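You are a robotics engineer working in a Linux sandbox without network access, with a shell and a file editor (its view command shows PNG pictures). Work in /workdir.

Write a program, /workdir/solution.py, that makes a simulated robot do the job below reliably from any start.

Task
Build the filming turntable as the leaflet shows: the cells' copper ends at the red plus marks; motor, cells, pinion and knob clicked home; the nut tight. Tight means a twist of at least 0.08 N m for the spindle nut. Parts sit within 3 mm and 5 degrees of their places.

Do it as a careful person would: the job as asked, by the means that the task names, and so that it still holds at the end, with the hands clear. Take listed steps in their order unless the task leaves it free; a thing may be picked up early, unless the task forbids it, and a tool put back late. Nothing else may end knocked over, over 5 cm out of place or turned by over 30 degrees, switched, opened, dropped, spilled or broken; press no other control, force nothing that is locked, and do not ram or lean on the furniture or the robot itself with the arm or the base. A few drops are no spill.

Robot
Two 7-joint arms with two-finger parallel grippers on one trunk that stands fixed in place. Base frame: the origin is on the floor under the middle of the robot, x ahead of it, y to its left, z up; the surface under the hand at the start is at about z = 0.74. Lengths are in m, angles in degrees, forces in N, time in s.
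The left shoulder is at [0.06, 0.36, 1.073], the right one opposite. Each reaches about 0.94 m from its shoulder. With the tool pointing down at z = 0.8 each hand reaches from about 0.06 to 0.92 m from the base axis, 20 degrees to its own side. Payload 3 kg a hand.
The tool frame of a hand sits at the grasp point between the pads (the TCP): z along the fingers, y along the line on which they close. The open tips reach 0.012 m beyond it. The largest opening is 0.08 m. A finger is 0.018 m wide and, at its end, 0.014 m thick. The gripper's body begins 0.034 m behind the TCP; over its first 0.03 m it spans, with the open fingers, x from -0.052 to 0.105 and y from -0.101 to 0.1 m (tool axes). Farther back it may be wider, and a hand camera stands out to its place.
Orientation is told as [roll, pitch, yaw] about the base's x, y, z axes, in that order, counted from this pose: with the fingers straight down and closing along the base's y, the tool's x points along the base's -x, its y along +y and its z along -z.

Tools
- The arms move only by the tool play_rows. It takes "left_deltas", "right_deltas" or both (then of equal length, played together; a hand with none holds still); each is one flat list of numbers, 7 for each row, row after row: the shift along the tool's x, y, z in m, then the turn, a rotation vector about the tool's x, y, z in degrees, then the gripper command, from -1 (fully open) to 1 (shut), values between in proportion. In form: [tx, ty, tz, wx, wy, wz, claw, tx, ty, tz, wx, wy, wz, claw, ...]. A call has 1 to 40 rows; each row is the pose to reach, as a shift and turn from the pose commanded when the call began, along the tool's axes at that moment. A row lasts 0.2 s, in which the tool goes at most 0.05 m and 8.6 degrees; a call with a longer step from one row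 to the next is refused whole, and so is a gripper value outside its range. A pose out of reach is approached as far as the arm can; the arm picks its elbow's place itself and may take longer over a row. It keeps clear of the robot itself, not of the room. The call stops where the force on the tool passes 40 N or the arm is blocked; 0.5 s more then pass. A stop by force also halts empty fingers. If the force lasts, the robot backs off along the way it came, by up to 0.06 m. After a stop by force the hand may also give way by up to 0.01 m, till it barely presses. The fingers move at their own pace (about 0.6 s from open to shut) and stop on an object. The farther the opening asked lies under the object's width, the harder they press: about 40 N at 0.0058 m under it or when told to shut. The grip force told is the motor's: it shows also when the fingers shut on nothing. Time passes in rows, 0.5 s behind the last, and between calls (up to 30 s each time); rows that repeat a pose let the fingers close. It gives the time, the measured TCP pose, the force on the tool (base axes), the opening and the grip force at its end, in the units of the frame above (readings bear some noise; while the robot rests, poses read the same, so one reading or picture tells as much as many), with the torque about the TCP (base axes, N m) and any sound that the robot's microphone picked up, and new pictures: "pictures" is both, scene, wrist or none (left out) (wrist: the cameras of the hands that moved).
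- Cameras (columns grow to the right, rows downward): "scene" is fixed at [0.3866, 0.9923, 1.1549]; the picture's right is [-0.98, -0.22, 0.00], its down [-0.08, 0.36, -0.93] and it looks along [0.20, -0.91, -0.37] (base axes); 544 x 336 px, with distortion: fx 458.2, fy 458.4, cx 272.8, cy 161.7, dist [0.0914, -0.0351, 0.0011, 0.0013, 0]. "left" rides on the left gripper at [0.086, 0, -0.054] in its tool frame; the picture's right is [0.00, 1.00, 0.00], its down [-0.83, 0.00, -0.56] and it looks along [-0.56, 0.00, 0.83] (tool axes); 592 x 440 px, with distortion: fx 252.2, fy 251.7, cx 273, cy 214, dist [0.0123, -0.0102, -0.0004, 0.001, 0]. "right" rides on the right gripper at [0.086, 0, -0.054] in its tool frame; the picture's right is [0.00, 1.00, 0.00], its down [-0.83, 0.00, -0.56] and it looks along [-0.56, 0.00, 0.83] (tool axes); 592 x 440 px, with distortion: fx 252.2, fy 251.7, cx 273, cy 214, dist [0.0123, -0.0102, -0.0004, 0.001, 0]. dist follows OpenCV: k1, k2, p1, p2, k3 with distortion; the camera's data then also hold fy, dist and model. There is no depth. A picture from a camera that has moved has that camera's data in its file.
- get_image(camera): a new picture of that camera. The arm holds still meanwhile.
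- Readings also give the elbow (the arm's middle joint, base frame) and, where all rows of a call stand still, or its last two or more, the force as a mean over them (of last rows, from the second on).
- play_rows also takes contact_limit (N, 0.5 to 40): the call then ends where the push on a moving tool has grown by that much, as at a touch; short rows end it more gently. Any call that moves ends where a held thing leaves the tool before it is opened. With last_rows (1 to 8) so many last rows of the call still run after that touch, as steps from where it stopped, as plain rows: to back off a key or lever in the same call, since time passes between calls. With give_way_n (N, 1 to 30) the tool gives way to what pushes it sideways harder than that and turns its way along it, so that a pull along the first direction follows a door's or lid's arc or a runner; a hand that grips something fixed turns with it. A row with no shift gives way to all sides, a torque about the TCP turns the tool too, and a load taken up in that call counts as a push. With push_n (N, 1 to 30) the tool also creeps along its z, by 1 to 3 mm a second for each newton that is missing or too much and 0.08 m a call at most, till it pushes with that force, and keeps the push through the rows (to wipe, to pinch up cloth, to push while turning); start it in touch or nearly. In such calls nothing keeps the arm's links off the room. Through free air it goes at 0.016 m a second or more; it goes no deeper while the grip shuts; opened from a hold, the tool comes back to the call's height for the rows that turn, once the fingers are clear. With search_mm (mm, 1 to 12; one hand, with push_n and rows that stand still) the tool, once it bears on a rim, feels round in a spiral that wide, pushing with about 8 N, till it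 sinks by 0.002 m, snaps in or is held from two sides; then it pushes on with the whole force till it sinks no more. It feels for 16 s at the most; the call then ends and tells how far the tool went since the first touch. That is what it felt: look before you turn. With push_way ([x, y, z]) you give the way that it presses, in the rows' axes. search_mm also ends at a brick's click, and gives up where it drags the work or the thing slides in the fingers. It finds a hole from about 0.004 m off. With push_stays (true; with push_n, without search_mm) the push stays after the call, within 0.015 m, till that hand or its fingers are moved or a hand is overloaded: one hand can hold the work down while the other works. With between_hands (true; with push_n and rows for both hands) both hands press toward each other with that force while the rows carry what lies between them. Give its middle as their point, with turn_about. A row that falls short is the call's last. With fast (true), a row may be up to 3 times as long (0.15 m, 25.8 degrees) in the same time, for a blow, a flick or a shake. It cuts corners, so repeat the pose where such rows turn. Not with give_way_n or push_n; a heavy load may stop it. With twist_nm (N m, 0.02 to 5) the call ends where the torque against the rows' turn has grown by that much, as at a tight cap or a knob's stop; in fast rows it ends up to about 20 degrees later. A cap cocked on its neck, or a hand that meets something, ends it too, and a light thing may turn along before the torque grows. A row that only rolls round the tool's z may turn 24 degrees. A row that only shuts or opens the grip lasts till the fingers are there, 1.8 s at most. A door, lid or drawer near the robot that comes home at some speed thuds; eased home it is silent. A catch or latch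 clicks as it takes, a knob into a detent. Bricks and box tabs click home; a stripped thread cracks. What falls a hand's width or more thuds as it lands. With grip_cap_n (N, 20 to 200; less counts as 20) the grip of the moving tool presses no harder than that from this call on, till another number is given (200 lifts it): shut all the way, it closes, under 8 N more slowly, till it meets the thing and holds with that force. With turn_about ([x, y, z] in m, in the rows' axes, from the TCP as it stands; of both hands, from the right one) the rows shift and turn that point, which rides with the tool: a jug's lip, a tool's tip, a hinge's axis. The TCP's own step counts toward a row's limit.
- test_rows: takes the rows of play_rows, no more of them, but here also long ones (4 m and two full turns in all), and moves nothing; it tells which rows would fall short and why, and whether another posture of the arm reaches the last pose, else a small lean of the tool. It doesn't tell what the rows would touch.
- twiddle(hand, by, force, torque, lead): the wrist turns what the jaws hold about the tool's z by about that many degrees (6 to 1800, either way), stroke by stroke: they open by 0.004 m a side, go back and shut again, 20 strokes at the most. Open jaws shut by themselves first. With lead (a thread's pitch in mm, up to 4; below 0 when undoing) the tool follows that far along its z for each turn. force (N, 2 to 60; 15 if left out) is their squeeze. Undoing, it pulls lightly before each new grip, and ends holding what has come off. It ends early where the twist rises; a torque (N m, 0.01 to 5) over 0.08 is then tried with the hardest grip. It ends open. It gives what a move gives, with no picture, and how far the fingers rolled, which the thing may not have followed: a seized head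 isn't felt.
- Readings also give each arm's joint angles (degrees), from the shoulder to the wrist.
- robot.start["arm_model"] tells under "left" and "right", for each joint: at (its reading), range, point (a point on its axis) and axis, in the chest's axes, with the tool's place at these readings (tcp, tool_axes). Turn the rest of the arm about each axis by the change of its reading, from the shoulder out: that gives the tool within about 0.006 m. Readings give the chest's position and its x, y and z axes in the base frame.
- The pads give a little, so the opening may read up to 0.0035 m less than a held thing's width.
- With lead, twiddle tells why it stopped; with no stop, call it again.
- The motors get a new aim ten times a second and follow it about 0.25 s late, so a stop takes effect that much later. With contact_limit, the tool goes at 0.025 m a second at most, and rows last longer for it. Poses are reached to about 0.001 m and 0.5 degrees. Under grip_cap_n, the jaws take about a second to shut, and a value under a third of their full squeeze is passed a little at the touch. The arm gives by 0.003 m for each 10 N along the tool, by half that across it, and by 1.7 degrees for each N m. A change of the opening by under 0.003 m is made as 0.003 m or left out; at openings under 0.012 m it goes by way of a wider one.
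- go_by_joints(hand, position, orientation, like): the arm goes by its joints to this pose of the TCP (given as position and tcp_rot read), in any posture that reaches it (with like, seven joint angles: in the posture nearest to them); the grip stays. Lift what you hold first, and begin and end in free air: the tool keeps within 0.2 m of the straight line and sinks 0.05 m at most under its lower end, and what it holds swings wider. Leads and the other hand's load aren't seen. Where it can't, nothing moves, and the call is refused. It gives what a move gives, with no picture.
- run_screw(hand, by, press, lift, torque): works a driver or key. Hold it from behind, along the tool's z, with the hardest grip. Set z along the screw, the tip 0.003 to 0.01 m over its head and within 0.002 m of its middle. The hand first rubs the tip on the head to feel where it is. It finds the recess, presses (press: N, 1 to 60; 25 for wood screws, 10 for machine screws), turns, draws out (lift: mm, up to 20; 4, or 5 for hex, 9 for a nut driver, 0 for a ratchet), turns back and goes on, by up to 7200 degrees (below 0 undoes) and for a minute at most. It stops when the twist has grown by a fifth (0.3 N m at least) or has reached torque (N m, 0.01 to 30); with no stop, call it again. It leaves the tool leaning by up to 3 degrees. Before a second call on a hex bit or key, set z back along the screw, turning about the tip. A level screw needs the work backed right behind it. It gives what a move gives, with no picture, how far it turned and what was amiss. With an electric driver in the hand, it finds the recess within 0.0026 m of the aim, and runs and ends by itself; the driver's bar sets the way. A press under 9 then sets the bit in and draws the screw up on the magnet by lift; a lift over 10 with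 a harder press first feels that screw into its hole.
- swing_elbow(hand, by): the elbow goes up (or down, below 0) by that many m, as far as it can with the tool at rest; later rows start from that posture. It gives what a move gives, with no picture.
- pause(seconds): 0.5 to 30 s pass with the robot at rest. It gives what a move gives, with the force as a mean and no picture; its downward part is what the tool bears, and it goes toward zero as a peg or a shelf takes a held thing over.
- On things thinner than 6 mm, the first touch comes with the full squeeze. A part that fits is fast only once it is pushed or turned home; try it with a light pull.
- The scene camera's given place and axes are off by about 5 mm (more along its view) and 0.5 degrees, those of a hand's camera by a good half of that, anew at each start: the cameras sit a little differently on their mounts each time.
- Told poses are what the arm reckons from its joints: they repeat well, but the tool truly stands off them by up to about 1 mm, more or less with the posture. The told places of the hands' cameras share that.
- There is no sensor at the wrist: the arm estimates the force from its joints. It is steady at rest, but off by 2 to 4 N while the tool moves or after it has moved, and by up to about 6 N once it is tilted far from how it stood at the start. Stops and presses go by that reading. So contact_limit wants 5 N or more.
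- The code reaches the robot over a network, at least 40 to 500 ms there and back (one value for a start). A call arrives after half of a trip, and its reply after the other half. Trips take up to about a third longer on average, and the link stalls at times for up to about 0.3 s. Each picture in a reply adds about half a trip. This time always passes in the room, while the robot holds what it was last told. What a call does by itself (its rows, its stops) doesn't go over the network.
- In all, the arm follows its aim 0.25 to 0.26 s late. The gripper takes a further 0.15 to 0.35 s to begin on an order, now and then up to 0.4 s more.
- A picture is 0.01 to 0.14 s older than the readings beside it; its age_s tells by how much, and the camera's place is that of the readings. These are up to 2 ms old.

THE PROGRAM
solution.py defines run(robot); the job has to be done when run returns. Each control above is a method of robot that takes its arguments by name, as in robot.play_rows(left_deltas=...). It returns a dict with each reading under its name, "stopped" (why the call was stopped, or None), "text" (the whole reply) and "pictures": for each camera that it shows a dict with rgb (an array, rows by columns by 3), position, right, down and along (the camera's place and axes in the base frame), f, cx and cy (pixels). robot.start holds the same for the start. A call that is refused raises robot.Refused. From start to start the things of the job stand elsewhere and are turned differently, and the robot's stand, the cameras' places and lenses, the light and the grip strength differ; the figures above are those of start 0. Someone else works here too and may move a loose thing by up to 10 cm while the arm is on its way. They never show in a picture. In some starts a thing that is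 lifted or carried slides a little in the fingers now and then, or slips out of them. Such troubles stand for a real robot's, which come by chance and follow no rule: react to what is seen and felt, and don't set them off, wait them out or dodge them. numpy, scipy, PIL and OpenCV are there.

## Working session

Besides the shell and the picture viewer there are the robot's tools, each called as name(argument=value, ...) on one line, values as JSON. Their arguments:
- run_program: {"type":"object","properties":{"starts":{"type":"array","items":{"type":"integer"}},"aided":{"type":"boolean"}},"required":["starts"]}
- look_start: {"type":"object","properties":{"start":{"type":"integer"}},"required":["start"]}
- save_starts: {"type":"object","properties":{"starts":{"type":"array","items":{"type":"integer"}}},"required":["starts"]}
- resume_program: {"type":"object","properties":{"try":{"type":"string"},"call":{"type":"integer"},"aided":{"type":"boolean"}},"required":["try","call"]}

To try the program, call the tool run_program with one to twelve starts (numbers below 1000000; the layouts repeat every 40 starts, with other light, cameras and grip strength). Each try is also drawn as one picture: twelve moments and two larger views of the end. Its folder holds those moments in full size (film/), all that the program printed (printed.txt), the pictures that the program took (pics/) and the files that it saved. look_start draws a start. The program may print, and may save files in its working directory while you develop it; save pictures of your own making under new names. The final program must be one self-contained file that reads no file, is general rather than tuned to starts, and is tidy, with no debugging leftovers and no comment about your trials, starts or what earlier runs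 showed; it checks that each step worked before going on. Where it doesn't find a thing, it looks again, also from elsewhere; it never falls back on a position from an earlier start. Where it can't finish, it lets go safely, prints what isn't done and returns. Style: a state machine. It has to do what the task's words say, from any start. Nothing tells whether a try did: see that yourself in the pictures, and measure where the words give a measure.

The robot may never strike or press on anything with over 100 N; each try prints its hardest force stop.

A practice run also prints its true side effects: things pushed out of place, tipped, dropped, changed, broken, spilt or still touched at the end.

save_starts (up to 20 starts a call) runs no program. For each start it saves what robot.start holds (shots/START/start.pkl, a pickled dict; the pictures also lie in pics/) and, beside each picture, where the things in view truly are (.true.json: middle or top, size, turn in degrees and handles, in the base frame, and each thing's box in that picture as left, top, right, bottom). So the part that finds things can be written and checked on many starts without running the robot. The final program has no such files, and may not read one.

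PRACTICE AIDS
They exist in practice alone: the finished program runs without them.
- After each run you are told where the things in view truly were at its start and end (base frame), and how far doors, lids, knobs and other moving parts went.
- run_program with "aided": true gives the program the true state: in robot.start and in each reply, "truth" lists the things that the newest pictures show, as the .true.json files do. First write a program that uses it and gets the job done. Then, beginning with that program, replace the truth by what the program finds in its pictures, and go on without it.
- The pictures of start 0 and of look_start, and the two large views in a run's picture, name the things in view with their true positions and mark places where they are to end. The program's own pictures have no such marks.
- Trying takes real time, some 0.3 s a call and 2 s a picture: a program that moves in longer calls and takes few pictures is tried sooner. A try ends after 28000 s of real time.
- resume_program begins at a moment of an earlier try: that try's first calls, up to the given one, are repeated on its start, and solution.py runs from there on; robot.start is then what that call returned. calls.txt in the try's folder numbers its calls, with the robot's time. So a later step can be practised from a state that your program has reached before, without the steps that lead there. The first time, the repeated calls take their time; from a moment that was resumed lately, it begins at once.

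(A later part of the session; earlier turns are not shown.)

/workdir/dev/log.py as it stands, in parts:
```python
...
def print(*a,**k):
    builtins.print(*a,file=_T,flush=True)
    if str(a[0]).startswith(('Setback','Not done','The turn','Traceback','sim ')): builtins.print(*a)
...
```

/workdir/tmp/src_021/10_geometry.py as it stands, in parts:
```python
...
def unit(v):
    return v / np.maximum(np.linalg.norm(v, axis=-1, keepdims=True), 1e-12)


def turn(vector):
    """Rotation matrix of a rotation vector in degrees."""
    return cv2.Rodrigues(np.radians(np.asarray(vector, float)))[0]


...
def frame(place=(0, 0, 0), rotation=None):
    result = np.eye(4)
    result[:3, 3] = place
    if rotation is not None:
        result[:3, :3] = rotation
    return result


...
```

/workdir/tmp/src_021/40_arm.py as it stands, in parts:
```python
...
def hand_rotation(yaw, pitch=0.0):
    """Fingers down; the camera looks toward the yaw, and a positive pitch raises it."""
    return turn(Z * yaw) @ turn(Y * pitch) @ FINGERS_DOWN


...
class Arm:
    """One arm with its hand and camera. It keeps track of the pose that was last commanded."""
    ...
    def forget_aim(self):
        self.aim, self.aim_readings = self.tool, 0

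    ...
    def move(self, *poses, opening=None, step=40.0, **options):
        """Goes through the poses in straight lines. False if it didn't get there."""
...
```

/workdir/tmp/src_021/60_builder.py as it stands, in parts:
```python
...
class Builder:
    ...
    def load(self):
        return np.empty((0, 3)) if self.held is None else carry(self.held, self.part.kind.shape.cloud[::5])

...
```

```bash
cd /workdir && ls runs/021_start0; head -5 runs/021_start0/calls.txt | cut -c1-400; cat runs/021_start0/printed.txt | tail -30 | cut -c1-400; python3 -c "
import pickle
s=pickle.load(open('shots/0/start.pkl','rb'))
import pprint
pprint.pprint(s['arm_model'])
print(s.keys())"
```

```text
calls.txt
film
film.png
log.pkl
pics
printed.txt
solution.py
trace.txt
1 2.0 s play_rows
2 4.0 s play_rows
3 4.1 s get_image
4 6.2 s play_rows
5 6.3 s get_image
Setback: no way to take the nut
Setback: no way to take the nut
Setback: no way to take the nut
Setback: no way to take the nut
Setback: no way to take the nut
Setback: no way to take the nut
Setback: the fingers did not get down beside the nut
Setback: the plinth left the fingers
The turntable is built.
sim 1014 s, cpu 77 s
{'left': {'at': [6.0, 11.57, 4.01, 112.81, -0.98, 55.66, 10.49],
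          'axis': [[0.0, 0.0, -1.0],
                   [0.1045, 0.9945, 0.0],
                   [-0.1994, 0.021, -0.9797],
                   [0.1724, 0.9849, -0.014],
                   [-0.8119, 0.1501, 0.5642],
                   [0.1819, 0.9833, 0.0001],
                   [0.0, -0.0001, 1.0]],
          'point': [[0.06, 0.36, 0.0],
                    [0.06, 0.36, 0.0],
                    [0.123, 0.3534, 0.3096],
                    [0.2026, 0.3392, 0.2931],
                    [0.5604, 0.2745, 0.1446],
                    [0.5604, 0.2745, 0.1446],
                    [0.6469, 0.2585, 0.0376]],
          'range': [[-164.0, 164.0],
                    [-99.0, 99.0],
                    [-164.0, 164.0],
                    [6.0, 174.0],
                    [-164.0, 164.0],
                    [-33.0, 179.0],
                    [-209.0, 119.0]],
          'slides': [False, False, False, False, False, False, False],
          'tcp': [0.6469, 0.2585, -0.0624],
          'tool_axes': [[-1.0, -0.0001, 0.0],
                        [-0.0001, 1.0, 0.0001],
                        [0.0, 0.0001, -1.0]]},
 'right': {'at': [16.8, -8.53, 5.85, 129.06, 1.0, 59.44, 22.11],
           'axis': [[0.0, 0.0, 1.0],
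                    [-0.2891, 0.9573, 0.0],
                    [-0.142, -0.0429, 0.9889],
                    [-0.3841, 0.9232, -0.0151],
                    [0.7979, 0.3236, -0.5086],
                    [-0.3759, 0.9267, -0.0001],
                    [0.0, -0.0001, -1.0]],
           'point': [[0.06, -0.36, 0.0],
                     [0.06, -0.36, 0.0],
                     [0.0151, -0.3735, 0.3125],
                     [0.0904, -0.342, 0.3247],
                     [0.4351, -0.2007, 0.2004],
                     [0.4351, -0.2007, 0.2004],
                     [0.5167, -0.1676, 0.0934]],
           'range': [[-164.0, 164.0],
                     [-99.0, 99.0],
                     [-164.0, 164.0],
                     [6.0, 174.0],
                     [-164.0, 164.0],
                     [-33.0, 179.0],
                     [-209.0, 119.0]],
           'slides': [False, False, False, False, False, False, False],
           'tcp': [0.5167, -0.1676, -0.0066],
           'tool_axes': [[-1.0, 0.0005, 0.0],
                         [0.0005, 1.0, -0.0001],
                         [0.0, -0.0001, -1.0]]}}
dict_keys(['stopped', 'text', 'time_s', 'left_position', 'left_tcp_rot', 'left_ft_force', 'left_torque', 'left_gripper_width', 'left_grasp_force', 'left_joint angles', 'left_elbow', 'right_position', 'right_tcp_rot', 'right_ft_force', 'right_torque', 'right_gripper_width', 'right_grasp_force', 'right_joint angles', 'right_elbow', 'chest position', 'chest axes', 'pictures', 'arm_model'])
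```

```bash
cd /workdir && ls runs/021_start0/film runs/021_start0/pics | head -40; sed -n 190,200p runs/021_start32/calls.txt; cat shots/32/pics/*scene.true.json | python3 -c "
import json,sys
d=json.load(sys.stdin)
for t in (d if isinstance(d,list) else d.get('things',d)): print(t)
" | cut -c1-220
```

```text
runs/021_start0/film:
00_0s.png
01_42s.png
02_90s.png
03_118s.png
04_164s.png
05_231s.png
06_324s.png
07_454s.png
08_628s.png
09_738s.png
10_914s.png
11_1015s.png

runs/021_start0/pics:
000_left.json
000_left.png
000_right.json
000_right.png
000_scene.json
000_scene.png
003_right.json
003_right.png
006_right.json
006_right.png
008_right.json
008_right.png
010_right.json
010_right.png
013_right.json
013_right.png
015_right.json
015_right.png
018_right.json
018_right.png
020_right.json
020_right.png
027_left.json
027_left.png
029_left.json
190 350.3 s play_rows
191 350.5 s get_image
192 352.7 s play_rows
193 352.9 s get_image
194 354.9 s play_rows
195 358.7 s play_rows
196 360.7 s play_rows
197 360.9 s get_image
198 364.8 s play_rows
199 365.0 s get_image
200 371.5 s play_rows
{'name': 'small gear', 'centre': [0.593, -0.146, 0.754], 'size': [0.027, 0.026, 0.012], 'yaw': -62.0, 'tilt': 0, 'foot_top_z': [0.748, 0.76], 'box': [300, 106, 310, 116]}
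{'name': 'large gear', 'centre': [0.704, -0.31, 0.755], 'size': [0.059, 0.059, 0.014], 'yaw': -96.0, 'tilt': 0, 'foot_top_z': [0.748, 0.762], 'box': [294, 47, 314, 65]}
{'name': 'orange roller', 'centre': [0.761, 0.082, 0.756], 'size': [0.022, 0.016, 0.016], 'yaw': -9.0, 'tilt': 0, 'foot_top_z': [0.748, 0.764], 'box': [210, 134, 217, 140]}
{'name': 'orange roller', 'centre': [0.771, 0.122, 0.756], 'size': [0.022, 0.016, 0.016], 'yaw': 13.0, 'tilt': 0, 'foot_top_z': [0.748, 0.764], 'box': [198, 143, 206, 149]}
{'name': 'orange roller', 'centre': [0.682, -0.074, 0.756], 'size': [0.022, 0.016, 0.016], 'yaw': 136.0, 'tilt': 0, 'foot_top_z': [0.748, 0.764]}
{'name': 'black platter', 'centre': [0.736, 0.401, 0.762], 'size': [0.184, 0.184, 0.016], 'yaw': 98.0, 'tilt': 4, 'foot_top_z': [0.746, 0.777], 'box': [109, 198, 180, 270]}
{'name': 'display plinth', 'centre': [0.755, -0.106, 0.764], 'size': [0.056, 0.056, 0.032], 'yaw': -68.0, 'tilt': 0, 'foot_top_z': [0.748, 0.78], 'box': [244, 80, 263, 102]}
{'name': 'gear motor', 'centre': [0.501, -0.222, 0.761], 'size': [0.027, 0.027, 0.026], 'yaw': -70.0, 'tilt': 0, 'foot_top_z': [0.748, 0.774], 'box': [340, 102, 350, 113]}
{'name': 'green cell', 'centre': [0.505, 0.207, 0.755], 'size': [0.048, 0.014, 0.014], 'yaw': -42.0, 'tilt': 9, 'foot_top_z': [0.747, 0.763], 'box': [255, 213, 264, 232]}
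{'name': 'green cell', 'centre': [0.595, 0.21, 0.759], 'size': [0.048, 0.014, 0.014], 'yaw': -90.0, 'tilt': 4, 'foot_top_z': [0.751, 0.767]}
{'name': 'brass pinion', 'centre': [0.62, -0.105, 0.759], 'size': [0.017, 0.016, 0.009], 'yaw': -90.0, 'tilt': 0, 'foot_top_z': [0.755, 0.764], 'box': [286, 111, 293, 118]}
{'name': 'speed knob', 'centre': [0.579, -0.32, 0.756], 'size': [0.022, 0.022, 0.016], 'yaw': 104.0, 'tilt': 0, 'foot_top_z': [0.748, 0.764], 'box': [336, 67, 344, 76]}
{'name': 'spindle nut', 'centre': [0.765, -0.205, 0.754], 'size': [0.026, 0.025, 0.013], 'yaw': -141.0, 'tilt': 0, 'foot_top_z': [0.748, 0.761], 'box': [265, 64, 274, 72]}
{'name': 'turntable housing', 'centre': [0.607, 0.045, 0.78], 'size': [0.18, 0.216, 0.065], 'yaw': -90.0, 'tilt': 0, 'foot_top_z': [0.748, 0.813], 'box': [227, 131, 237, 171]}
{'name': 'blue kit board', 'centre': [0.655, 0.045, 0.753], 'size': [0.8, 0.33, 0.027], 'yaw': -90.0, 'tilt': 0, 'foot_top_z': [0.74, 0.767], 'box': [133, 28, 370, 306]}
```

View /workdir/runs/021_start0/film.png

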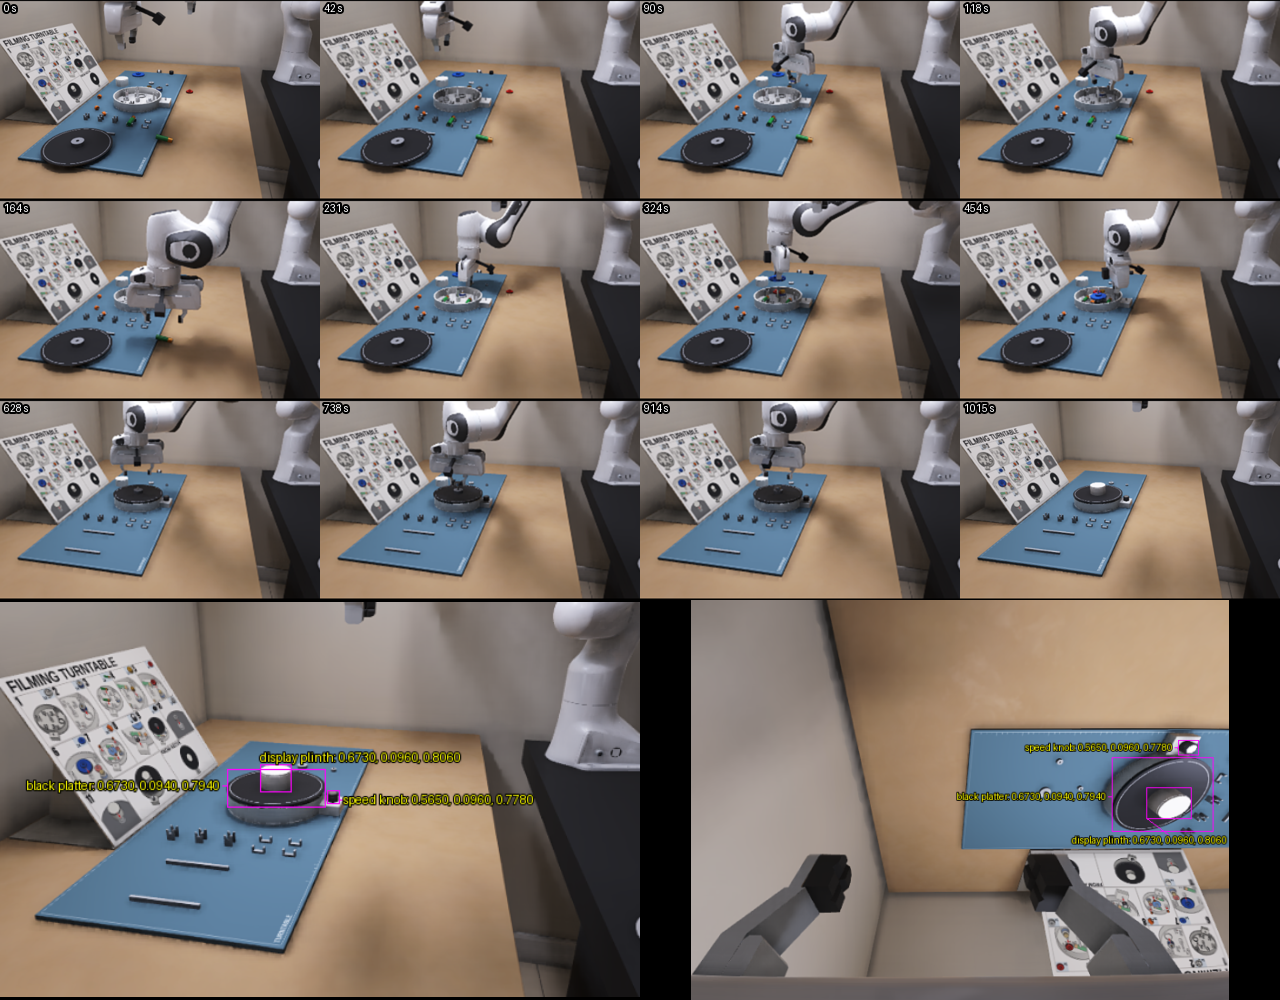

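```bash
cd /workdir && cat > tmp/e22.py <<'EOF'
import pickle
np.set_printoptions(precision=1,suppress=True,linewidth=220)
def run(robot):
    arm=Arm(robot,'right'); D=[]
    call=Arm.call
    def logged(self,name,**kw):
        r=call(self,name,**kw); D.append((name,kw,self.tool,r['right_joint angles'],r['right_elbow'],r['time_s'])); self.last=r; return r
    Arm.call=logged
    def show(tag):
        r=arm.last; e=1000*np.array(r['right_elbow']); w=arm.tool[:3,3]-207*arm.tool[:3,2]-arm.shoulder
        n=unit(np.cross(Z,w)); up=np.cross(unit(w),n); d=e-arm.shoulder
        print('%5.1f'%r['time_s'],tag,'e',e.round(),'sw %.0f'%np.degrees(np.arctan2(d@n,d@up)),'J',np.array(r['right_joint angles']).round(),(arm.stopped or '')[:80], 'REACH' if 'out of reach' in arm.text else '')
    def go(x,y,z,yaw,pitch=0,lean=(0,0,0)):
        arm.move(frame((x,y,z),turn(lean)@hand_rotation(yaw,pitch))); show('%s %s %s yaw %s p %s %s'%(x,y,z,yaw,pitch,lean))
    go(520,-380,970,0); go(720,-380,970,0); go(720,-110,970,0); go(520,-110,970,0)
    go(620,-100,950,0)
    for yaw in (50,100,150,200,150,100,50,0,-50,-80,0): go(620,-100,950,yaw)
    for k in range(2):
        go(620,-100,950,0,30); go(620,-100,950,90,30); go(620,-100,950,180,30); go(620,-100,950,180,0); go(620,-100,950,0,0)
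    go(620,-100,950,0,0,(30,0,0)); go(620,-100,950,0,0,(-30,0,0)); go(620,-100,950,0)
    arm.call('swing_elbow',hand='right',by=0.1); show('swing'); print(arm.text[:600]); print(arm.tool[:3,3]-arm.aim[:3,3])
    arm.call('swing_elbow',hand='right',by=0.1); show('swing'); print(arm.text[:200])
    go(620,-100,950,0)
    go(620,100,950,0); go(750,100,950,0); go(750,100,950,120); go(620,-100,950,0)
    for like in ([20,0,0,120,0,60,20],[50,10,-30,120,0,60,20]):
        try:
            arm.call('go_by_joints',hand='right',position=[0.62,-0.1,0.95],orientation=[0,0,0],like=like); show('joints'); print(arm.text[:200]); arm.forget_aim(); print(arm.tool[:3,3])
        except robot.Refused as e: print(e)
    go(620,-100,950,0); go(620,-300,950,0); go(620,-300,950,150); go(620,-100,950,0)
    pickle.dump(D,open('d.pkl','wb'))
EOF
dev/build.sh tmp/e22.py; cat dev/build.sh dev/pr.sh
```

```text
#!/bin/bash
cd /workdir; cat src/*.py "$@" > solution.py; python3 -c "import ast;ast.parse(open('solution.py').read())"
#!/bin/bash
# print the newest run's output without the boilerplate
d=${1:-$(ls -d /workdir/runs/* | tail -1)}
sed -E "s/stopped in row ([0-9]+) \((left|right) hand\): the force on the tool changed by as much as was asked; the commanded pose now lies on the row's line, as far along as the tool got/TOUCH\1/g; s/(left|right) joints allow a turn about the tool's z of: \[[^]]*\]//g; s/array//g" $d/printed.txt
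```

run_program(starts=[8], aided=true)

```text
start 8: the program ran to its end; ended at 105 s after 44 calls; force stops 0; side effects: none; picture: runs/022_start8/film.png
truly, at the start (base frame, m): small gear middle [0.554, -0.246, 0.754], turned -139.0 degrees; large gear middle [0.694, -0.305, 0.755], turned -90.0 degrees; orange roller middle [0.771, 0.116, 0.756], turned 32.0 degrees; orange roller middle [0.732, 0.149, 0.756], turned -45.0 degrees; orange roller middle [0.803, 0.01, 0.756], turned -170.0 degrees; black platter middle [0.67, 0.346, 0.763], turned 170.0 degrees; display plinth middle [0.777, -0.223, 0.764], turned -58.0 degrees; gear motor middle [0.504, -0.207, 0.761], turned -5.0 degrees; green cell middle [0.473, 0.172, 0.752], turned 164.0 degrees; green cell middle [0.595, 0.16, 0.759], turned -90.0 degrees; brass pinion middle [0.62, -0.155, 0.759], turned -90.0 degrees; speed knob middle [0.459, -0.327, 0.748], turned 30.0 degrees; spindle nut middle [0.62, -0.379, 0.754], turned -117.0 degrees; turntable housing middle [0.607, -0.005, 0.78], turned -90.0 degrees; blue kit board middle [0.655, -0.005, 0.753], turned -90.0 degrees
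truly, at the end (base frame, m): small gear middle [0.554, -0.246, 0.754], turned -139.0 degrees; large gear middle [0.694, -0.305, 0.755], turned -90.0 degrees; orange roller middle [0.771, 0.116, 0.756], turned 32.0 degrees; orange roller middle [0.732, 0.149, 0.756], turned -45.0 degrees; orange roller middle [0.803, 0.01, 0.756], turned -170.0 degrees; black platter middle [0.67, 0.346, 0.763], turned 170.0 degrees; display plinth middle [0.777, -0.223, 0.764], turned -58.0 degrees; gear motor middle [0.504, -0.207, 0.761], turned -5.0 degrees; green cell middle [0.473, 0.172, 0.752], turned 164.0 degrees; green cell middle [0.595, 0.16, 0.759], turned -90.0 degrees; brass pinion middle [0.62, -0.155, 0.759], turned -90.0 degrees; speed knob middle [0.459, -0.327, 0.748], turned 30.0 degrees; spindle nut middle [0.62, -0.379, 0.754], turned -117.0 degrees; turntable housing middle [0.607, -0.005, 0.78], turned -90.0 degrees; blue kit board middle [0.655, -0.005, 0.753], turned -90.0 degrees; turntable leaflet middle [0.925, -0.005, 0.873], turned -90.0 degrees
78.6
left_position: [0.519, 0.1305, 1.0581]
left_tcp_rot: [0.0, 0.0, 0.0]
left_ft_force: [0.7, -0.5, -1.0]
left_torque: [0.05, 0.03, -0.05]
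left_gripper_width: 0.08
left_grasp_force: 0.0
left_joint angles: [21.5, -5.0, 5.0, 126.4, 0.5, 58.6, 26.2]
left_elbow: [0.108, 0.333, 1.395]
right_position: [0.6202, -0.1001, 0.95]
right_tcp_rot: [-0.1, -0.1, 0.1]
right_ft_force: [0.9, 0.4, 0.2]
right_torque: [-0.04, 0.03, 0.0]
right_gripper_width: 0.08
right_grasp_force: 0.1
right_joint angles: [-18.7, 27.9, 47.8, 109.9, -25.7, 53.4, 41.5]
right_elbow: [0.2661, -0.365, 1.326]
chest position: [-0.
[ 0.2 -0.1  0. ]
 80.1 swing e [ 239. -310. 1341.] sw -7 J [  7.  21.  19. 111.  -9.  50.  31.]  REACH
time_s: 80.1
left_position: [0.5189, 0.1306, 1.0581]
left_tcp_rot: [0.0, 0.0, 0.0]
left_ft_force: [0.3, -0.4, -1.0]
left_torque: [0.06, 0.06, -0.02]
left_gripper_width: 0.08
left_grasp_force: 0.0
left
 81.1 620 -100 950 yaw 0 p 0 (0, 0, 0) e [ 239. -311. 1341.] sw -7 J [  7.  21.  19. 111.  -9.  50.  31.]  
 84.7 620 100 950 yaw 0 p 0 (0, 0, 0) e [ 378. -391. 1142.] sw -79 J [-20.  77.  90.  90. -77.  90.  69.]  REACH
 85.5 750 100 950 yaw 0 p 0 (0, 0, 0) e [ 378. -391. 1142.] sw -79 J [-20.  77.  90.  90. -77.  90.  69.]  REACH
 86.4 750 100 950 yaw 120 p 0 (0, 0, 0) e [ 378. -391. 1142.] sw -79 J [-20.  77.  90.  90. -77.  90.  69.]  REACH
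 88.0 620 -100 950 yaw 0 p 0 (0, 0, 0) e [ 348. -495. 1145.] sw -80 J [-40.  77.  92. 105. -77.  89.  65.]  
 91.5 joints e [ 226. -283. 1343.] sw -0 J [ 25.  20.  -0. 111.   0.  50.  24.]  
time_s: 91.5
left_position: [0.5188, 0.1302, 1.0582]
left_tcp_rot: [0.0, 0.0, 0.0]
left_ft_force: [0.8, -2.6, -0.8]
left_torque: [0.37, 0.17, -0.06]
left_gripper_width: 0.08
left_grasp_force: 0.0
left
[ 619.7 -100.5  949.8]
 92.9 joints e [ 213. -255. 1341.] sw 7 J [ 43.  21. -19. 111.   9.  50.  19.]  
time_s: 92.9
left_position: [0.5188, 0.1303, 1.0582]
left_tcp_rot: [0.0, 0.0, 0.0]
left_ft_force: [1.0, -2.5, -0.5]
left_torque: [0.34, 0.22, -0.04]
left_gripper_width: 0.08
left_grasp_force: 0.1
left
[619.6 -99.7 949.7]
 93.9 620 -100 950 yaw 0 p 0 (0, 0, 0) e [ 214. -254. 1341.] sw 7 J [ 43.  21. -20. 110.   8.  50.  20.]  
 95.9 620 -300 950 yaw 0 p 0 (0, 0, 0) e [ 199. -318. 1365.] sw 6 J [ 30.  12. -25. 123.   7.  46.   1.]  
100.6 620 -300 950 yaw 150 p 0 (0, 0, 0) e [ 201. -334. 1366.] sw 2 J [  17.   12.  -11.  123.    3.   46. -146.]  
105.2 620 -100 950 yaw 0 p 0 (0, 0, 0) e [ 212. -252. 1341.] sw 8 J [ 44.  21. -21. 111.  10.  50.  19.]
```

```bash
cd /workdir && grep " e \[" runs/022_start8/printed.txt | head -34 | cut -c1-150; python3 -c "
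import pickle
D=pickle.load(open('runs/022_start8/d.pkl','rb'))
print(len(D))"; grep -n "swing\|reach" runs/022_start8/printed.txt | head
```

```text
  1.2 520 -380 970 yaw 0 p 0 (0, 0, 0) e [ 107. -363. 1396.] sw -0 J [ -1.  -6.  -2. 142.  -0.  44.  -2.]  
  3.0 720 -380 970 yaw 0 p 0 (0, 0, 0) e [ 269. -364. 1324.] sw 1 J [-1. 25. -1. 99.  1. 56. -2.]  
  5.4 720 -110 970 yaw 0 p 0 (0, 0, 0) e [ 290. -282. 1292.] sw -3 J [17. 33.  4. 86. -3. 61. 22.]  
  7.2 520 -110 970 yaw 0 p 0 (0, 0, 0) e [ 150. -314. 1383.] sw -1 J [ 21.   4.   8. 130.  -1.  46.  29.]  
  8.7 620 -100 950 yaw 0 p 0 (0, 0, 0) e [ 231. -291. 1343.] sw -2 J [ 19.  20.   6. 111.  -3.  50.  27.]  
 10.9 620 -100 950 yaw 50 p 0 (0, 0, 0) e [ 235. -301. 1342.] sw -5 J [ 13.  20.  13. 111.  -6.  50. -21.]  
 13.2 620 -100 950 yaw 100 p 0 (0, 0, 0) e [ 240. -312. 1341.] sw -8 J [  6.  21.  20. 111.  -9.  50. -69.]  
 15.4 620 -100 950 yaw 150 p 0 (0, 0, 0) e [ 246. -324. 1339.] sw -11 J [  -1.   22.   27.  111.  -13.   50. -116.]  
 17.6 620 -100 950 yaw 200 p 0 (0, 0, 0) e [ 253. -338. 1336.] sw -15 J [  -8.   24.   35.  110.  -18.   52. -163.]  
 19.9 620 -100 950 yaw 150 p 0 (0, 0, 0) e [ 246. -324. 1339.] sw -11 J [  -1.   22.   28.  111.  -13.   50. -116.]  
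 22.1 620 -100 950 yaw 100 p 0 (0, 0, 0) e [ 240. -313. 1341.] sw -8 J [  6.  21.  20. 111.  -9.  50. -69.]  
 24.3 620 -100 950 yaw 50 p 0 (0, 0, 0) e [ 235. -302. 1343.] sw -5 J [ 12.  20.  13. 111.  -6.  50. -21.]  
 26.6 620 -100 950 yaw 0 p 0 (0, 0, 0) e [ 231. -292. 1343.] sw -2 J [ 19.  20.   7. 111.  -3.  50.  27.]  
 28.8 620 -100 950 yaw -50 p 0 (0, 0, 0) e [ 226. -283. 1343.] sw 0 J [ 25.  20.  -0. 111.   0.  50.  75.]  
 30.4 620 -100 950 yaw -80 p 0 (0, 0, 0) e [ 224. -277. 1343.] sw 1 J [ 29.  20.  -4. 111.   2.  50. 104.]  
 33.5 620 -100 950 yaw 0 p 0 (0, 0, 0) e [ 231. -292. 1343.] sw -2 J [ 19.  20.   7. 111.  -3.  50.  27.]  
 35.1 620 -100 950 yaw 0 p 30 (0, 0, 0) e [ 304. -282. 1275.] sw -5 J [15. 37.  9. 81.  6. 90. 22.]  
 40.8 620 -100 950 yaw 90 p 30 (0, 0, 0) e [ 338. -365. 1244.] sw -46 J [-17.  52.  67.  93. -64.  97. -28.]  
 45.0 620 -100 950 yaw 180 p 30 (0, 0, 0) e [ 299. -495. 1250.] sw -56 J [-47.  54.  82. 123. -95.  57. -96.]  
 46.6 620 -100 950 yaw 180 p 0 (0, 0, 0) e [ 330. -477. 1214.] sw -63 J [ -40.   62.   83.  106.  -64.   76. -119.]  
 52.7 620 -100 950 yaw 0 p 0 (0, 0, 0) e [ 292. -414. 1296.] sw -37 J [-31.  39.  64. 108. -41.  60.  50.]  
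 54.3 620 -100 950 yaw 0 p 30 (0, 0, 0) e [ 348. -379. 1226.] sw -43 J [-18.  54.  58.  80. -26.  94.  41.]  
 58.6 620 -100 950 yaw 90 p 30 (0, 0, 0) e [ 338. -364. 1244.] sw -46 J [-17.  52.  67.  92. -64.  97. -28.]  
 62.8 620 -100 950 yaw 180 p 30 (0, 0, 0) e [ 298. -494. 1252.] sw -55 J [-47.  53.  82. 123. -95.  57. -96.]  
 64.4 620 -100 950 yaw 180 p 0 (0, 0, 0) e [ 331. -476. 1214.] sw -63 J [ -39.   62.   83.  106.  -64.   76. -119.]  
 70.5 620 -100 950 yaw 0 p 0 (0, 0, 0) e [ 291. -414. 1297.] sw -37 J [-31.  39.  64. 109. -40.  59.  50.]  
 72.1 620 -100 950 yaw 0 p 0 (30, 0, 0) e [ 292. -508. 1248.] sw -53 J [-49.  52.  74. 118. -34.  39.  38.]  
 75.3 620 -100 950 yaw 0 p 0 (-30, 0, 0) e [ 337. -363. 1245.] sw -45 J [-16.  51.  67.  92. -64.  97.  62.]  
 76.9 620 -100 950 yaw 0 p 0 (0, 0, 0) e [ 323. -467. 1234.] sw -57 J [-39.  57.  79. 107. -60.  72.  60.]  
 78.6 swing e [ 266. -365. 1326.] sw -22 J [-19.  28.  48. 110. -26.  53.  42.]  
 80.1 swing e [ 239. -310. 1341.] sw -7 J [  7.  21.  19. 111.  -9.  50.  31.]  REACH
 81.1 620 -100 950 yaw 0 p 0 (0, 0, 0) e [ 239. -311. 1341.] sw -7 J [  7.  21.  19. 111.  -9.  50.  31.]  
 84.7 620 100 950 yaw 0 p 0 (0, 0, 0) e [ 378. -391. 1142.] sw -79 J [-20.  77.  90.  90. -77.  90.  69.]  REACH
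 85.5 750 100 950 yaw 0 p 0 (0, 0, 0) e [ 378. -391. 1142.] sw -79 J [-20.  77.  90.  90. -77.  90.  69.]  REACH
44
30: 78.6 swing e [ 266. -365. 1326.] sw -22 J [-19.  28.  48. 110. -26.  53.  42.]  
50: 80.1 swing e [ 239. -310. 1341.] sw -7 J [  7.  21.  19. 111.  -9.  50.  31.]  REACH
```

```bash
cd /workdir; cat dev/vis.py dev/sub.py; sed -n 108,140p runs/021_start12/trace.txt | cut -c1-250
```

```text
import sys,glob,pickle,time; sys.path.insert(0,'/workdir/dev')
exec(''.join(open(f).read() for f in sorted(glob.glob('/workdir/src/*.py'))))
from util import grid
np.set_printoptions(precision=2,suppress=True,linewidth=200)
RUNS=sorted(glob.glob('/workdir/runs/*/data.pkl'))
KIND={k.name:k for k in LEAFLET_ORDER}; SH={n:k.shape for n,k in KIND.items()}
def loadrun(f,cal=False):
    d=pickle.load(open(f,'rb')); L={'left':Lens(),'right':Lens()}
    if cal:
        for s,(e,w) in pickle.load(open(f.replace('data.pkl','cal.pkl'),'rb'))['lens'].items(): L[s].error,L[s].white=e,w
    for x in d: x['view']=View(x['picture'],L[x['side']],x['tool'],x['opening']); del x['picture']
    return d,L
def truth(d,name):
    for x in d:
        for t in x['truth']:
            if name in t['name']: return np.array(t['centre'])*1000,t
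def overlay(view,things,centre=None,half=None,size=300,mask=False):
    if centre is None: c=np.array([view.size[0]/2,view.size[1]/2]); half=view.size[0]/2
    else: c=view.pixels(np.array(centre)); half=half*view.focal[0]/carry(inverse(view.pose),centre)[2]
    k=size/(2*half); h=size if centre is not None else int(size*view.size[1]/view.size[0])
    M=np.array([[-k,0,size/2+k*c[0]],[0,-k,h/2+k*c[1]]])
    img=view.image*(0.6+0.4*view.clear[...,None]) if mask else view.image
    im=cv2.warpAffine(img,M,(size,h),flags=cv2.INTER_CUBIC)
    im=(im*min(2.0,235/max(np.percentile(im,99),1))).clip(0,255).astype(np.uint8)
    for shape,pose in things:
        p,_=shape.edges(carry(inverse(pose),view.eye))
        for q in view.pixels(carry(pose,p))@M[:,:2].T+M[:,2]:
            if abs(q).max()<5000: cv2.circle(im,(int(q[0]*16),int(q[1]*16)),10,(255,255,0),-1,cv2.LINE_AA,4)
    return im
def sub(f,*pairs):
    f='/workdir/'+f; s=open(f).read()
    for a,b in pairs:
        assert a in s,(f,a)
        s=s.replace(a,b)
    open(f,'w').write(s)
def between(f,a,b,new):
    f='/workdir/'+f; s=open(f).read(); i=s.index(a); j=s.index(b,i+1) if b else len(s)
    open(f,'w').write(s[:i]+new+s[j:])
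       {'contact_limit': 6}  rise -0.4 F [ 0.1 -0.4  2.3] w 14.9 
 574 c310 INSERT roller 
 574 c310 PRESS roller 
 581 c316 CHECK roller  H [626.3  45.3 748.4] yaw 0.1 q 0.37 true [626.  45.] 0.0 | off [0.4 0.3 0.2] ang 0.0 q 0.28 true off [-0.9 -0.3 -0.4] tilt 2
 589 c320 LOCATE knob [ 475.1 -236.8  748.1] tilt 158 yaw 167  err [ 0.1 -0.8 -2.9] true tilt 90 yaw 96.0
 589 c320 PLAN knob right cost 21.7 lean 9/50 STAGE w 22 in hand [-1.   0.   8.3]
       {'contact_limit': 6}  F [-0.4 -1.4  0.6] w 30.0 
Setback: the knob is not between the fingers
 601 c326 PICK knob 
 606 c330 LOCATE knob [ 480.1 -235.4  744.5] tilt 84 yaw -167  err [ 5.1  0.6 -6.5] true tilt 90 yaw 96.0
Setback: no way to take the knob
 606 c330 PLAN knob 
 612 c334 LOCATE knob [ 475.6 -235.9  751.2] tilt 91 yaw -174  err [0.6 0.1 0.2] true tilt 90 yaw 96.0
 619 c336 PLAN knob left cost 8.5 lean 51/30 STAGE w 22 in hand [1.3 0.  8. ]
       {'contact_limit': 6}  F [ 0.1 -1.1  0.9] w 30.4 
 633 c343 PICK knob held [2.1 0.  8.7] pitch 2.8 w 20.8 true [ 2.1 -1.   8.6]
       {'contact_limit': 6}  rise -0.9 F [-0.3 -0.2  2.3] w 20.8 
 646 c349 SET_DOWN knob 
 651 c353 LOCATE knob [ 519.7 -100.4  755.3] tilt 0 yaw 0  err [-0.3 -1.4 -0.7] true tilt 0 yaw -128.0
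 651 c353 PLAN knob left cost 0.3 lean 0/0 seat w 22 in hand [0. 0. 7.]
       {'contact_limit': 6}  F [1.  0.4 1.6] w 30.4 
 661 c359 PICK knob held [0.1 0.  6.1] pitch -0.0 w 20.8 true [ 1.5 -0.3  5.8]
 673 c366 ALIGN knob held [0.1 0.  6.1] pitch -0.0 w 20.8 true [0.2 0.4 5.4] H [625.4  44.  747.4] yaw -0.3 q 0.29 true [626.  45.] 0.0 REL [-0.7  0.1  0.2] tilt 0
       {'contact_limit': 6}  rise 7.3 F [ 0.1  0.3 -0.5] w 20.8 touch
       {'push_n': 9, 'search_mm': 3}  rise 1.3 F [1.6 0.4 6.9] w 20.8 it sank and bears again, or is held from two sides the left tool went since the first touch: [-0.0018, -0.0011, 0.0001]
 681 c368 INSERT knob 
       {'push_n': 9}  rise 1.2 F [-1.5 -0.1  8. ] w 20.8 
       {'push_n': 17}  rise 0.3 F [-5.7  0.6 16. ] w 20.8  heard: snap
 685 c370 PRESS knob 
 693 c376 CHECK knob  H [623.1  44.4 747.3] yaw 0.6 q 0.32 true [623.   45.3] 1.0 | off [0.1 0.1 0.5] ang 0.9 q 0.48 true off [-0.1  0.8  0.6] tilt 0
 701 c380 LOCATE platter [711.8 428.5 758.7] tilt 7 yaw 92  err [-0.2 -0.5 -0.3] true tilt 7 yaw -83.0
 706 c382 PLAN platter left cost 1.5 lean 7/0 seat w 34 in hand [0.  0.  9.5]
       {'contact_limit': 6}  F [-0.1 -0.5  1.9] w 41.9 
```

```bash
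cd /workdir && for s in 32 8 12 0; do echo "=== $s"; grep "ALIGN\|search_mm" runs/021_start$s/trace.txt | sed -E 's/ held .* H /  H /; s/the (left|right) tool went since the first touch//' | cut -c1-200; done
```

```text
=== 32
 102 c55 ALIGN motor  H [624.3  45.4 748.2] yaw 0.1 q 0.34 true [625.  45.] 0.0 REL [ 0.9 -0.5 -0.9] tilt 0
       {'push_n': 9, 'search_mm': 3}  rise 2.2 F [ 1.8 -1.5  8.1] w 26.6 it sank and bears again, or is held from two sides : [-0.0033, -0.0021, -0.0032]
 161 c85 ALIGN cell  H [625.6  41.5 748.2] yaw -2.3 q 0.30 true [625.   43.4] -2.0 REL [ 0.2  0.1 -0.3] tilt 5
 205 c110 ALIGN cell  H [626.2  40.5 747.8] yaw -2.4 q 0.32 true [625.   43.4] -2.0 REL [ 0.5 -0.9 -0.9] tilt 7
 250 c136 ALIGN pinion  H [624.6  43.1 748. ] yaw -2.2 q 0.34 true [625.   42.4] -2.0 REL [ 0.3 -0.5 -0.1] tilt 0
 296 c162 ALIGN small gear  H [624.8  43.4 748.3] yaw -2.0 q 0.34 true [625.   43.4] -2.0 REL [0.2 0.3 0.8] tilt 1
 338 c186 ALIGN large gear  H [624.5  43.3 748.2] yaw -1.9 q 0.34 true [625.   43.4] -2.0 REL [-0.3 -0.2 -0.2] tilt 0
 405 c218 ALIGN roller  H [626.1  40.8 748.2] yaw -2.2 q 0.34 true [625.   43.4] -2.0 REL [ 1.  -1.5  0.1] tilt 3
       {'push_n': 9, 'search_mm': 3}  rise -0.9 F [-0.8  1.   8.7] w 14.7 it sank and bears again, or is held from two sides : [-0.0018, 0.001, -0.0127]
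 455 c244 ALIGN roller  H [625.1  43.2 747.9] yaw -1.9 q 0.33 true [625.   43.4] -2.0 REL [-0.9 -0.3 -0.1] tilt 1
 542 c288 ALIGN roller  H [624.4  43.  747.9] yaw -1.8 q 0.31 true [625.   43.4] -2.0 REL [ 0.4 -0.  -1. ] tilt 2
 619 c335 ALIGN knob  H [624.9  43.  748.2] yaw -1.9 q 0.24 true [625.   43.4] -2.0 REL [0.2 0.5 0.2] tilt 0
 677 c366 ALIGN platter  H [626.   40.9 748.1] yaw -2.1 q 0.40 true [625.   43.4] -2.0 REL [ 2.7 -0.9 -0.6] tilt 0
       {'push_n': 9, 'search_mm': 3}  rise 0.6 F [1.  3.4 4.4] w 33.4 it sank and bears again, or is held from two sides : [-0.0003, 0.0005, -0.0153]
 728 c393 ALIGN nut  H [624.1  42.8 748.8] yaw -2.0 q 0.48 true [625.   42.4] -2.0 REL [0.6 0.2 1. ] tilt 1
 925 c422 ALIGN plinth  H [623.9  42.2 749.1] yaw -3.0 q 0.50 true [625.   42.1] -3.0 REL [ 0.  -0.2  1. ] tilt 0
=== 8
  99 c54 ALIGN motor  H [625.1  -5.4 748.2] yaw 0.1 q 0.37 true [625.  -5.] 0.0 REL [-0.8  0.4 -0.1] tilt 0
 145 c81 ALIGN cell  H [627.1  -4.  747.9] yaw -0.3 q 0.31 true [626.  -5.] 0.0 REL [-0.  -1.1  0.4] tilt 4
 196 c107 ALIGN cell  H [627.1  -3.1 747.9] yaw -0.5 q 0.31 true [626.  -5.] 0.0 REL [-0.1 -1.  -0.1] tilt 5
 241 c133 ALIGN pinion  H [625.9  -5.4 748.5] yaw -0.3 q 0.33 true [626.  -5.] 0.0 REL [-0.6 -0.5 -0.4] tilt 1
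 282 c158 ALIGN small gear  H [626.   -5.4 748.3] yaw -0.1 q 0.37 true [626.  -5.] 0.0 REL [0.4 0.2 0.1] tilt 0
       {'push_n': 9, 'search_mm': 3}  rise 0.2 F [-1.1  0.9  7.5] w 11.6 it sank and bears again, or is held from two sides : [-0.0028, -0.0026, 0.0]
 328 c182 ALIGN large gear  H [625.4  -7.6 748.2] yaw -1.8 q 0.38 true [625.   -7.6] -2.0 REL [0.9 0.5 0.3] tilt 1
 405 c223 ALIGN roller  H [626.2  -6.  747.9] yaw -2.0 q 0.38 true [625.   -7.6] -2.0 REL [-1.4 -1.3 -0.9] tilt 3
       {'push_n': 9, 'search_mm': 3}  rise 0.3 F [-0.6 -1.5  5.4] w 14.6 it sank and bears again, or is held from two sides : [-0.0023, 0.0002, -0.0123]
 449 c248 ALIGN roller  H [625.1  -5.8 748.1] yaw -1.8 q 0.36 true [624.   -7.3] -1.0 REL [ 1.  -1.7 -0. ] tilt 2
       {'push_n': 9, 'search_mm': 3}  rise -0.1 F [-0.7 -2.8  8.1] w 14.6 it sank and bears again, or is held from two sides : [-0.001, 0.0028, -0.0001]
 534 c290 ALIGN roller  H [624.8  -5.7 748.1] yaw -2.6 q 0.36 true [625.   -4.9] -3.0 REL [ 0.1  0.4 -0.3] tilt 2
 572 c313 ALIGN knob  H [624.8  -5.8 747.9] yaw -2.6 q 0.28 true [625.   -4.9] -3.0 REL [-0.2  1.3 -0.2] tilt 0
       {'push_n': 9, 'search_mm': 3}  rise 1.6 F [-1.   0.5  7.5] w 21.2 it sank and bears again, or is held from two sides : [-0.0053, 0.0041, 0.0002]
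 633 c344 ALIGN platter  H [620.9  -3.4 748.1] yaw -5.1 q 0.39 true [619.9  -4.6] -5.0 REL [ 1.3 -0.7 -2. ] tilt 0
       {'push_n': 9, 'search_mm': 3}  rise 1.0 F [-1.  -1.4  2.5] w 32.6 it sank and bears again, or is held from two sides : [-0.0009, 0.0001, -0.0256]
 678 c371 ALIGN nut  H [619.5  -5.4 749. ] yaw -4.8 q 0.53 true [619.9  -4.6] -5.0 REL [-0.8  0.1  1. ] tilt 0
 882 c400 ALIGN plinth  H [619.9  -6.1 749.1] yaw -5.1 q 0.50 true [619.9  -5.6] -5.0 REL [-1.3 -0.1  0.7] tilt 1
=== 12
 100 c54 ALIGN motor  H [625.9  45.2 748.1] yaw 0.1 q 0.36 true [625.  45.] 0.0 REL [0.  0.3 1.3] tilt 0
 146 c81 ALIGN cell  H [625.9  43.9 748.2] yaw -0.1 q 0.31 true [625.  45.] 0.0 REL [-0.6 -1.1  0.2] tilt 4
 217 c120 ALIGN cell  H [625.7  44.4 748.3] yaw -0.2 q 0.29 true [625.  45.] 0.0 REL [ 0.7 -0.7 -0.8] tilt 6
 266 c147 ALIGN pinion  H [626.6  44.8 748.2] yaw -0.1 q 0.36 true [625.  45.] 0.0 REL [ 0.7 -0.3 -0.7] tilt 0
 311 c173 ALIGN small gear  H [626.5  44.7 748.3] yaw 0.0 q 0.38 true [626.  45.] 0.0 REL [-0.1  0.3 -0.6] tilt 0
 351 c196 ALIGN large gear  H [626.8  45.  748. ] yaw -0.1 q 0.38 true [626.  45.] 0.0 REL [ 1.4 -0.3 -0.5] tilt 0
 438 c239 ALIGN roller  H [626.1  44.3 748.1] yaw -0.1 q 0.36 true [626.  45.] 0.0 REL [-0.1  0.2 -0.4] tilt 1
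 491 c266 ALIGN roller  H [626.4  45.1 748.2] yaw -0.2 q 0.35 true [626.  45.] 0.0 REL [-1.8 -0.7 -0.8] tilt 1
 571 c309 ALIGN roller  H [626.1  45.5 748.2] yaw 0.0 q 0.35 true [626.  45.] 0.0 REL [0.8 0.1 0.3] tilt 2
 673 c366 ALIGN knob  H [625.4  44.  747.4] yaw -0.3 q 0.29 true [626.  45.] 0.0 REL [-0.7  0.1  0.2] tilt 0
       {'push_n': 9, 'search_mm': 3}  rise 1.3 F [1.6 0.4 6.9] w 20.8 it sank and bears again, or is held from two sides : [-0.0018, -0.0011, 0.0001]
 728 c394 ALIGN platter  H [623.2  44.6 747.4] yaw 0.6 q 0.36 true [623.   45.3] 1.0 REL [ 0.6  0.2 -1.2] tilt 0
 772 c419 ALIGN nut  H [623.4  45.1 748.1] yaw 0.4 q 0.46 true [623.   45.3] 1.0 REL [-1.1  0.4 -0.5] tilt 1
 969 c448 ALIGN plinth  H [624.5  42.8 748.9] yaw -1.0 q 0.45 true [624.   42.7] -1.0 REL [ 0.8 -0.3  0.9] tilt 1
=== 0
  95 c53 ALIGN motor  H [676.1  94.1 748.4] yaw -0.3 q 0.32 true [675.  95.] 0.0 REL [ 0.3 -1.  -0.1] tilt 0
       {'push_n': 9, 'search_mm': 3}  rise 1.4 F [2.1 0.7 7.7] w 26.5 it sank and bears again, or is held from two sides : [-0.0049, -0.0005, -0.0039]
 147 c80 ALIGN cell  H [673.9  93.1 748.2] yaw -1.6 q 0.32 true [673.   93.7] -1.0 REL [-0.6 -1.   0.2] tilt 5
 194 c105 ALIGN cell  H [673.9  93.3 748.3] yaw -1.7 q 0.29 true [673.   93.7] -1.0 REL [ 2.1 -1.2  0. ] tilt 11
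 238 c132 ALIGN pinion  H [672.9  93.5 748.4] yaw -1.9 q 0.34 true [673.   93.4] -2.0 REL [-0.2 -0.2  0.2] tilt 2
 284 c159 ALIGN small gear  H [674.2  92.2 748.2] yaw -2.1 q 0.37 true [673.   93.4] -2.0 REL [-1.2 -1.2 -0.4] tilt 1
       {'push_n': 9, 'search_mm': 3}  rise 0.1 F [-1.1  2.2  5.9] w 11.2 it sank and bears again, or is held from two sides : [-0.0005, 0.0006, -0.0111]
 328 c186 ALIGN large gear  H [672.7  94.3 748.9] yaw -1.7 q 0.40 true [673.   93.4] -2.0 REL [ 0.7  0.9 -0.8] tilt 0
 409 c228 ALIGN roller  H [673.9  92.3 748.1] yaw -2.1 q 0.38 true [673.   93.4] -2.0 REL [ 0.1 -0.7  1.2] tilt 32
       {'push_n': 9, 'search_mm': 3}  rise -0.9 F [1.4 1.4 6.4] w 14.5 it sank and bears again, or is held from two sides : [-0.0028, -0.0003, -0.0135]
 454 c254 ALIGN roller  H [672.8  92.7 748.3] yaw -1.5 q 0.36 true [672.   93.7] -1.0 REL [ 1.1  0.8 -1. ] tilt 0
       {'push_n': 9, 'search_mm': 3}  rise 1.5 F [0.8 0.7 6.7] w 14.7 it sank and bears again, or is held from two sides : [-0.0005, 0.0017, -0.0104]
 524 c295 ALIGN roller  H [673.2  93.3 748.3] yaw -1.7 q 0.35 true [672.   93.7] -1.0 REL [0.2 0.9 0.3] tilt 4
 565 c320 ALIGN knob  H [671.6  94.7 749. ] yaw -1.0 q 0.30 true [672.   93.7] -1.0 REL [ 0.2 -0.1  0. ] tilt 0
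 615 c349 ALIGN platter  H [673.2  93.2 748.3] yaw -1.5 q 0.39 true [672.   93.7] -1.0 REL [ 1.  -0.8 -1.1] tilt 0
 738 c426 ALIGN nut  H [673.5  92.6 749.1] yaw -1.5 q 0.52 true [672.   93.7] -1.0 REL [ 0.1 -1.1  0.7] tilt 1
 942 c454 ALIGN plinth  H [673.7  93.7 748.9] yaw -0.9 q 0.51 true [673.   93.7] -1.0
 998 c489 ALIGN plinth  H [672.3  94.9 748.1] yaw -0.8 q 0.42 true [673.   93.7] -1.0 REL [ 0.1 -2.   0.2] tilt 0
```

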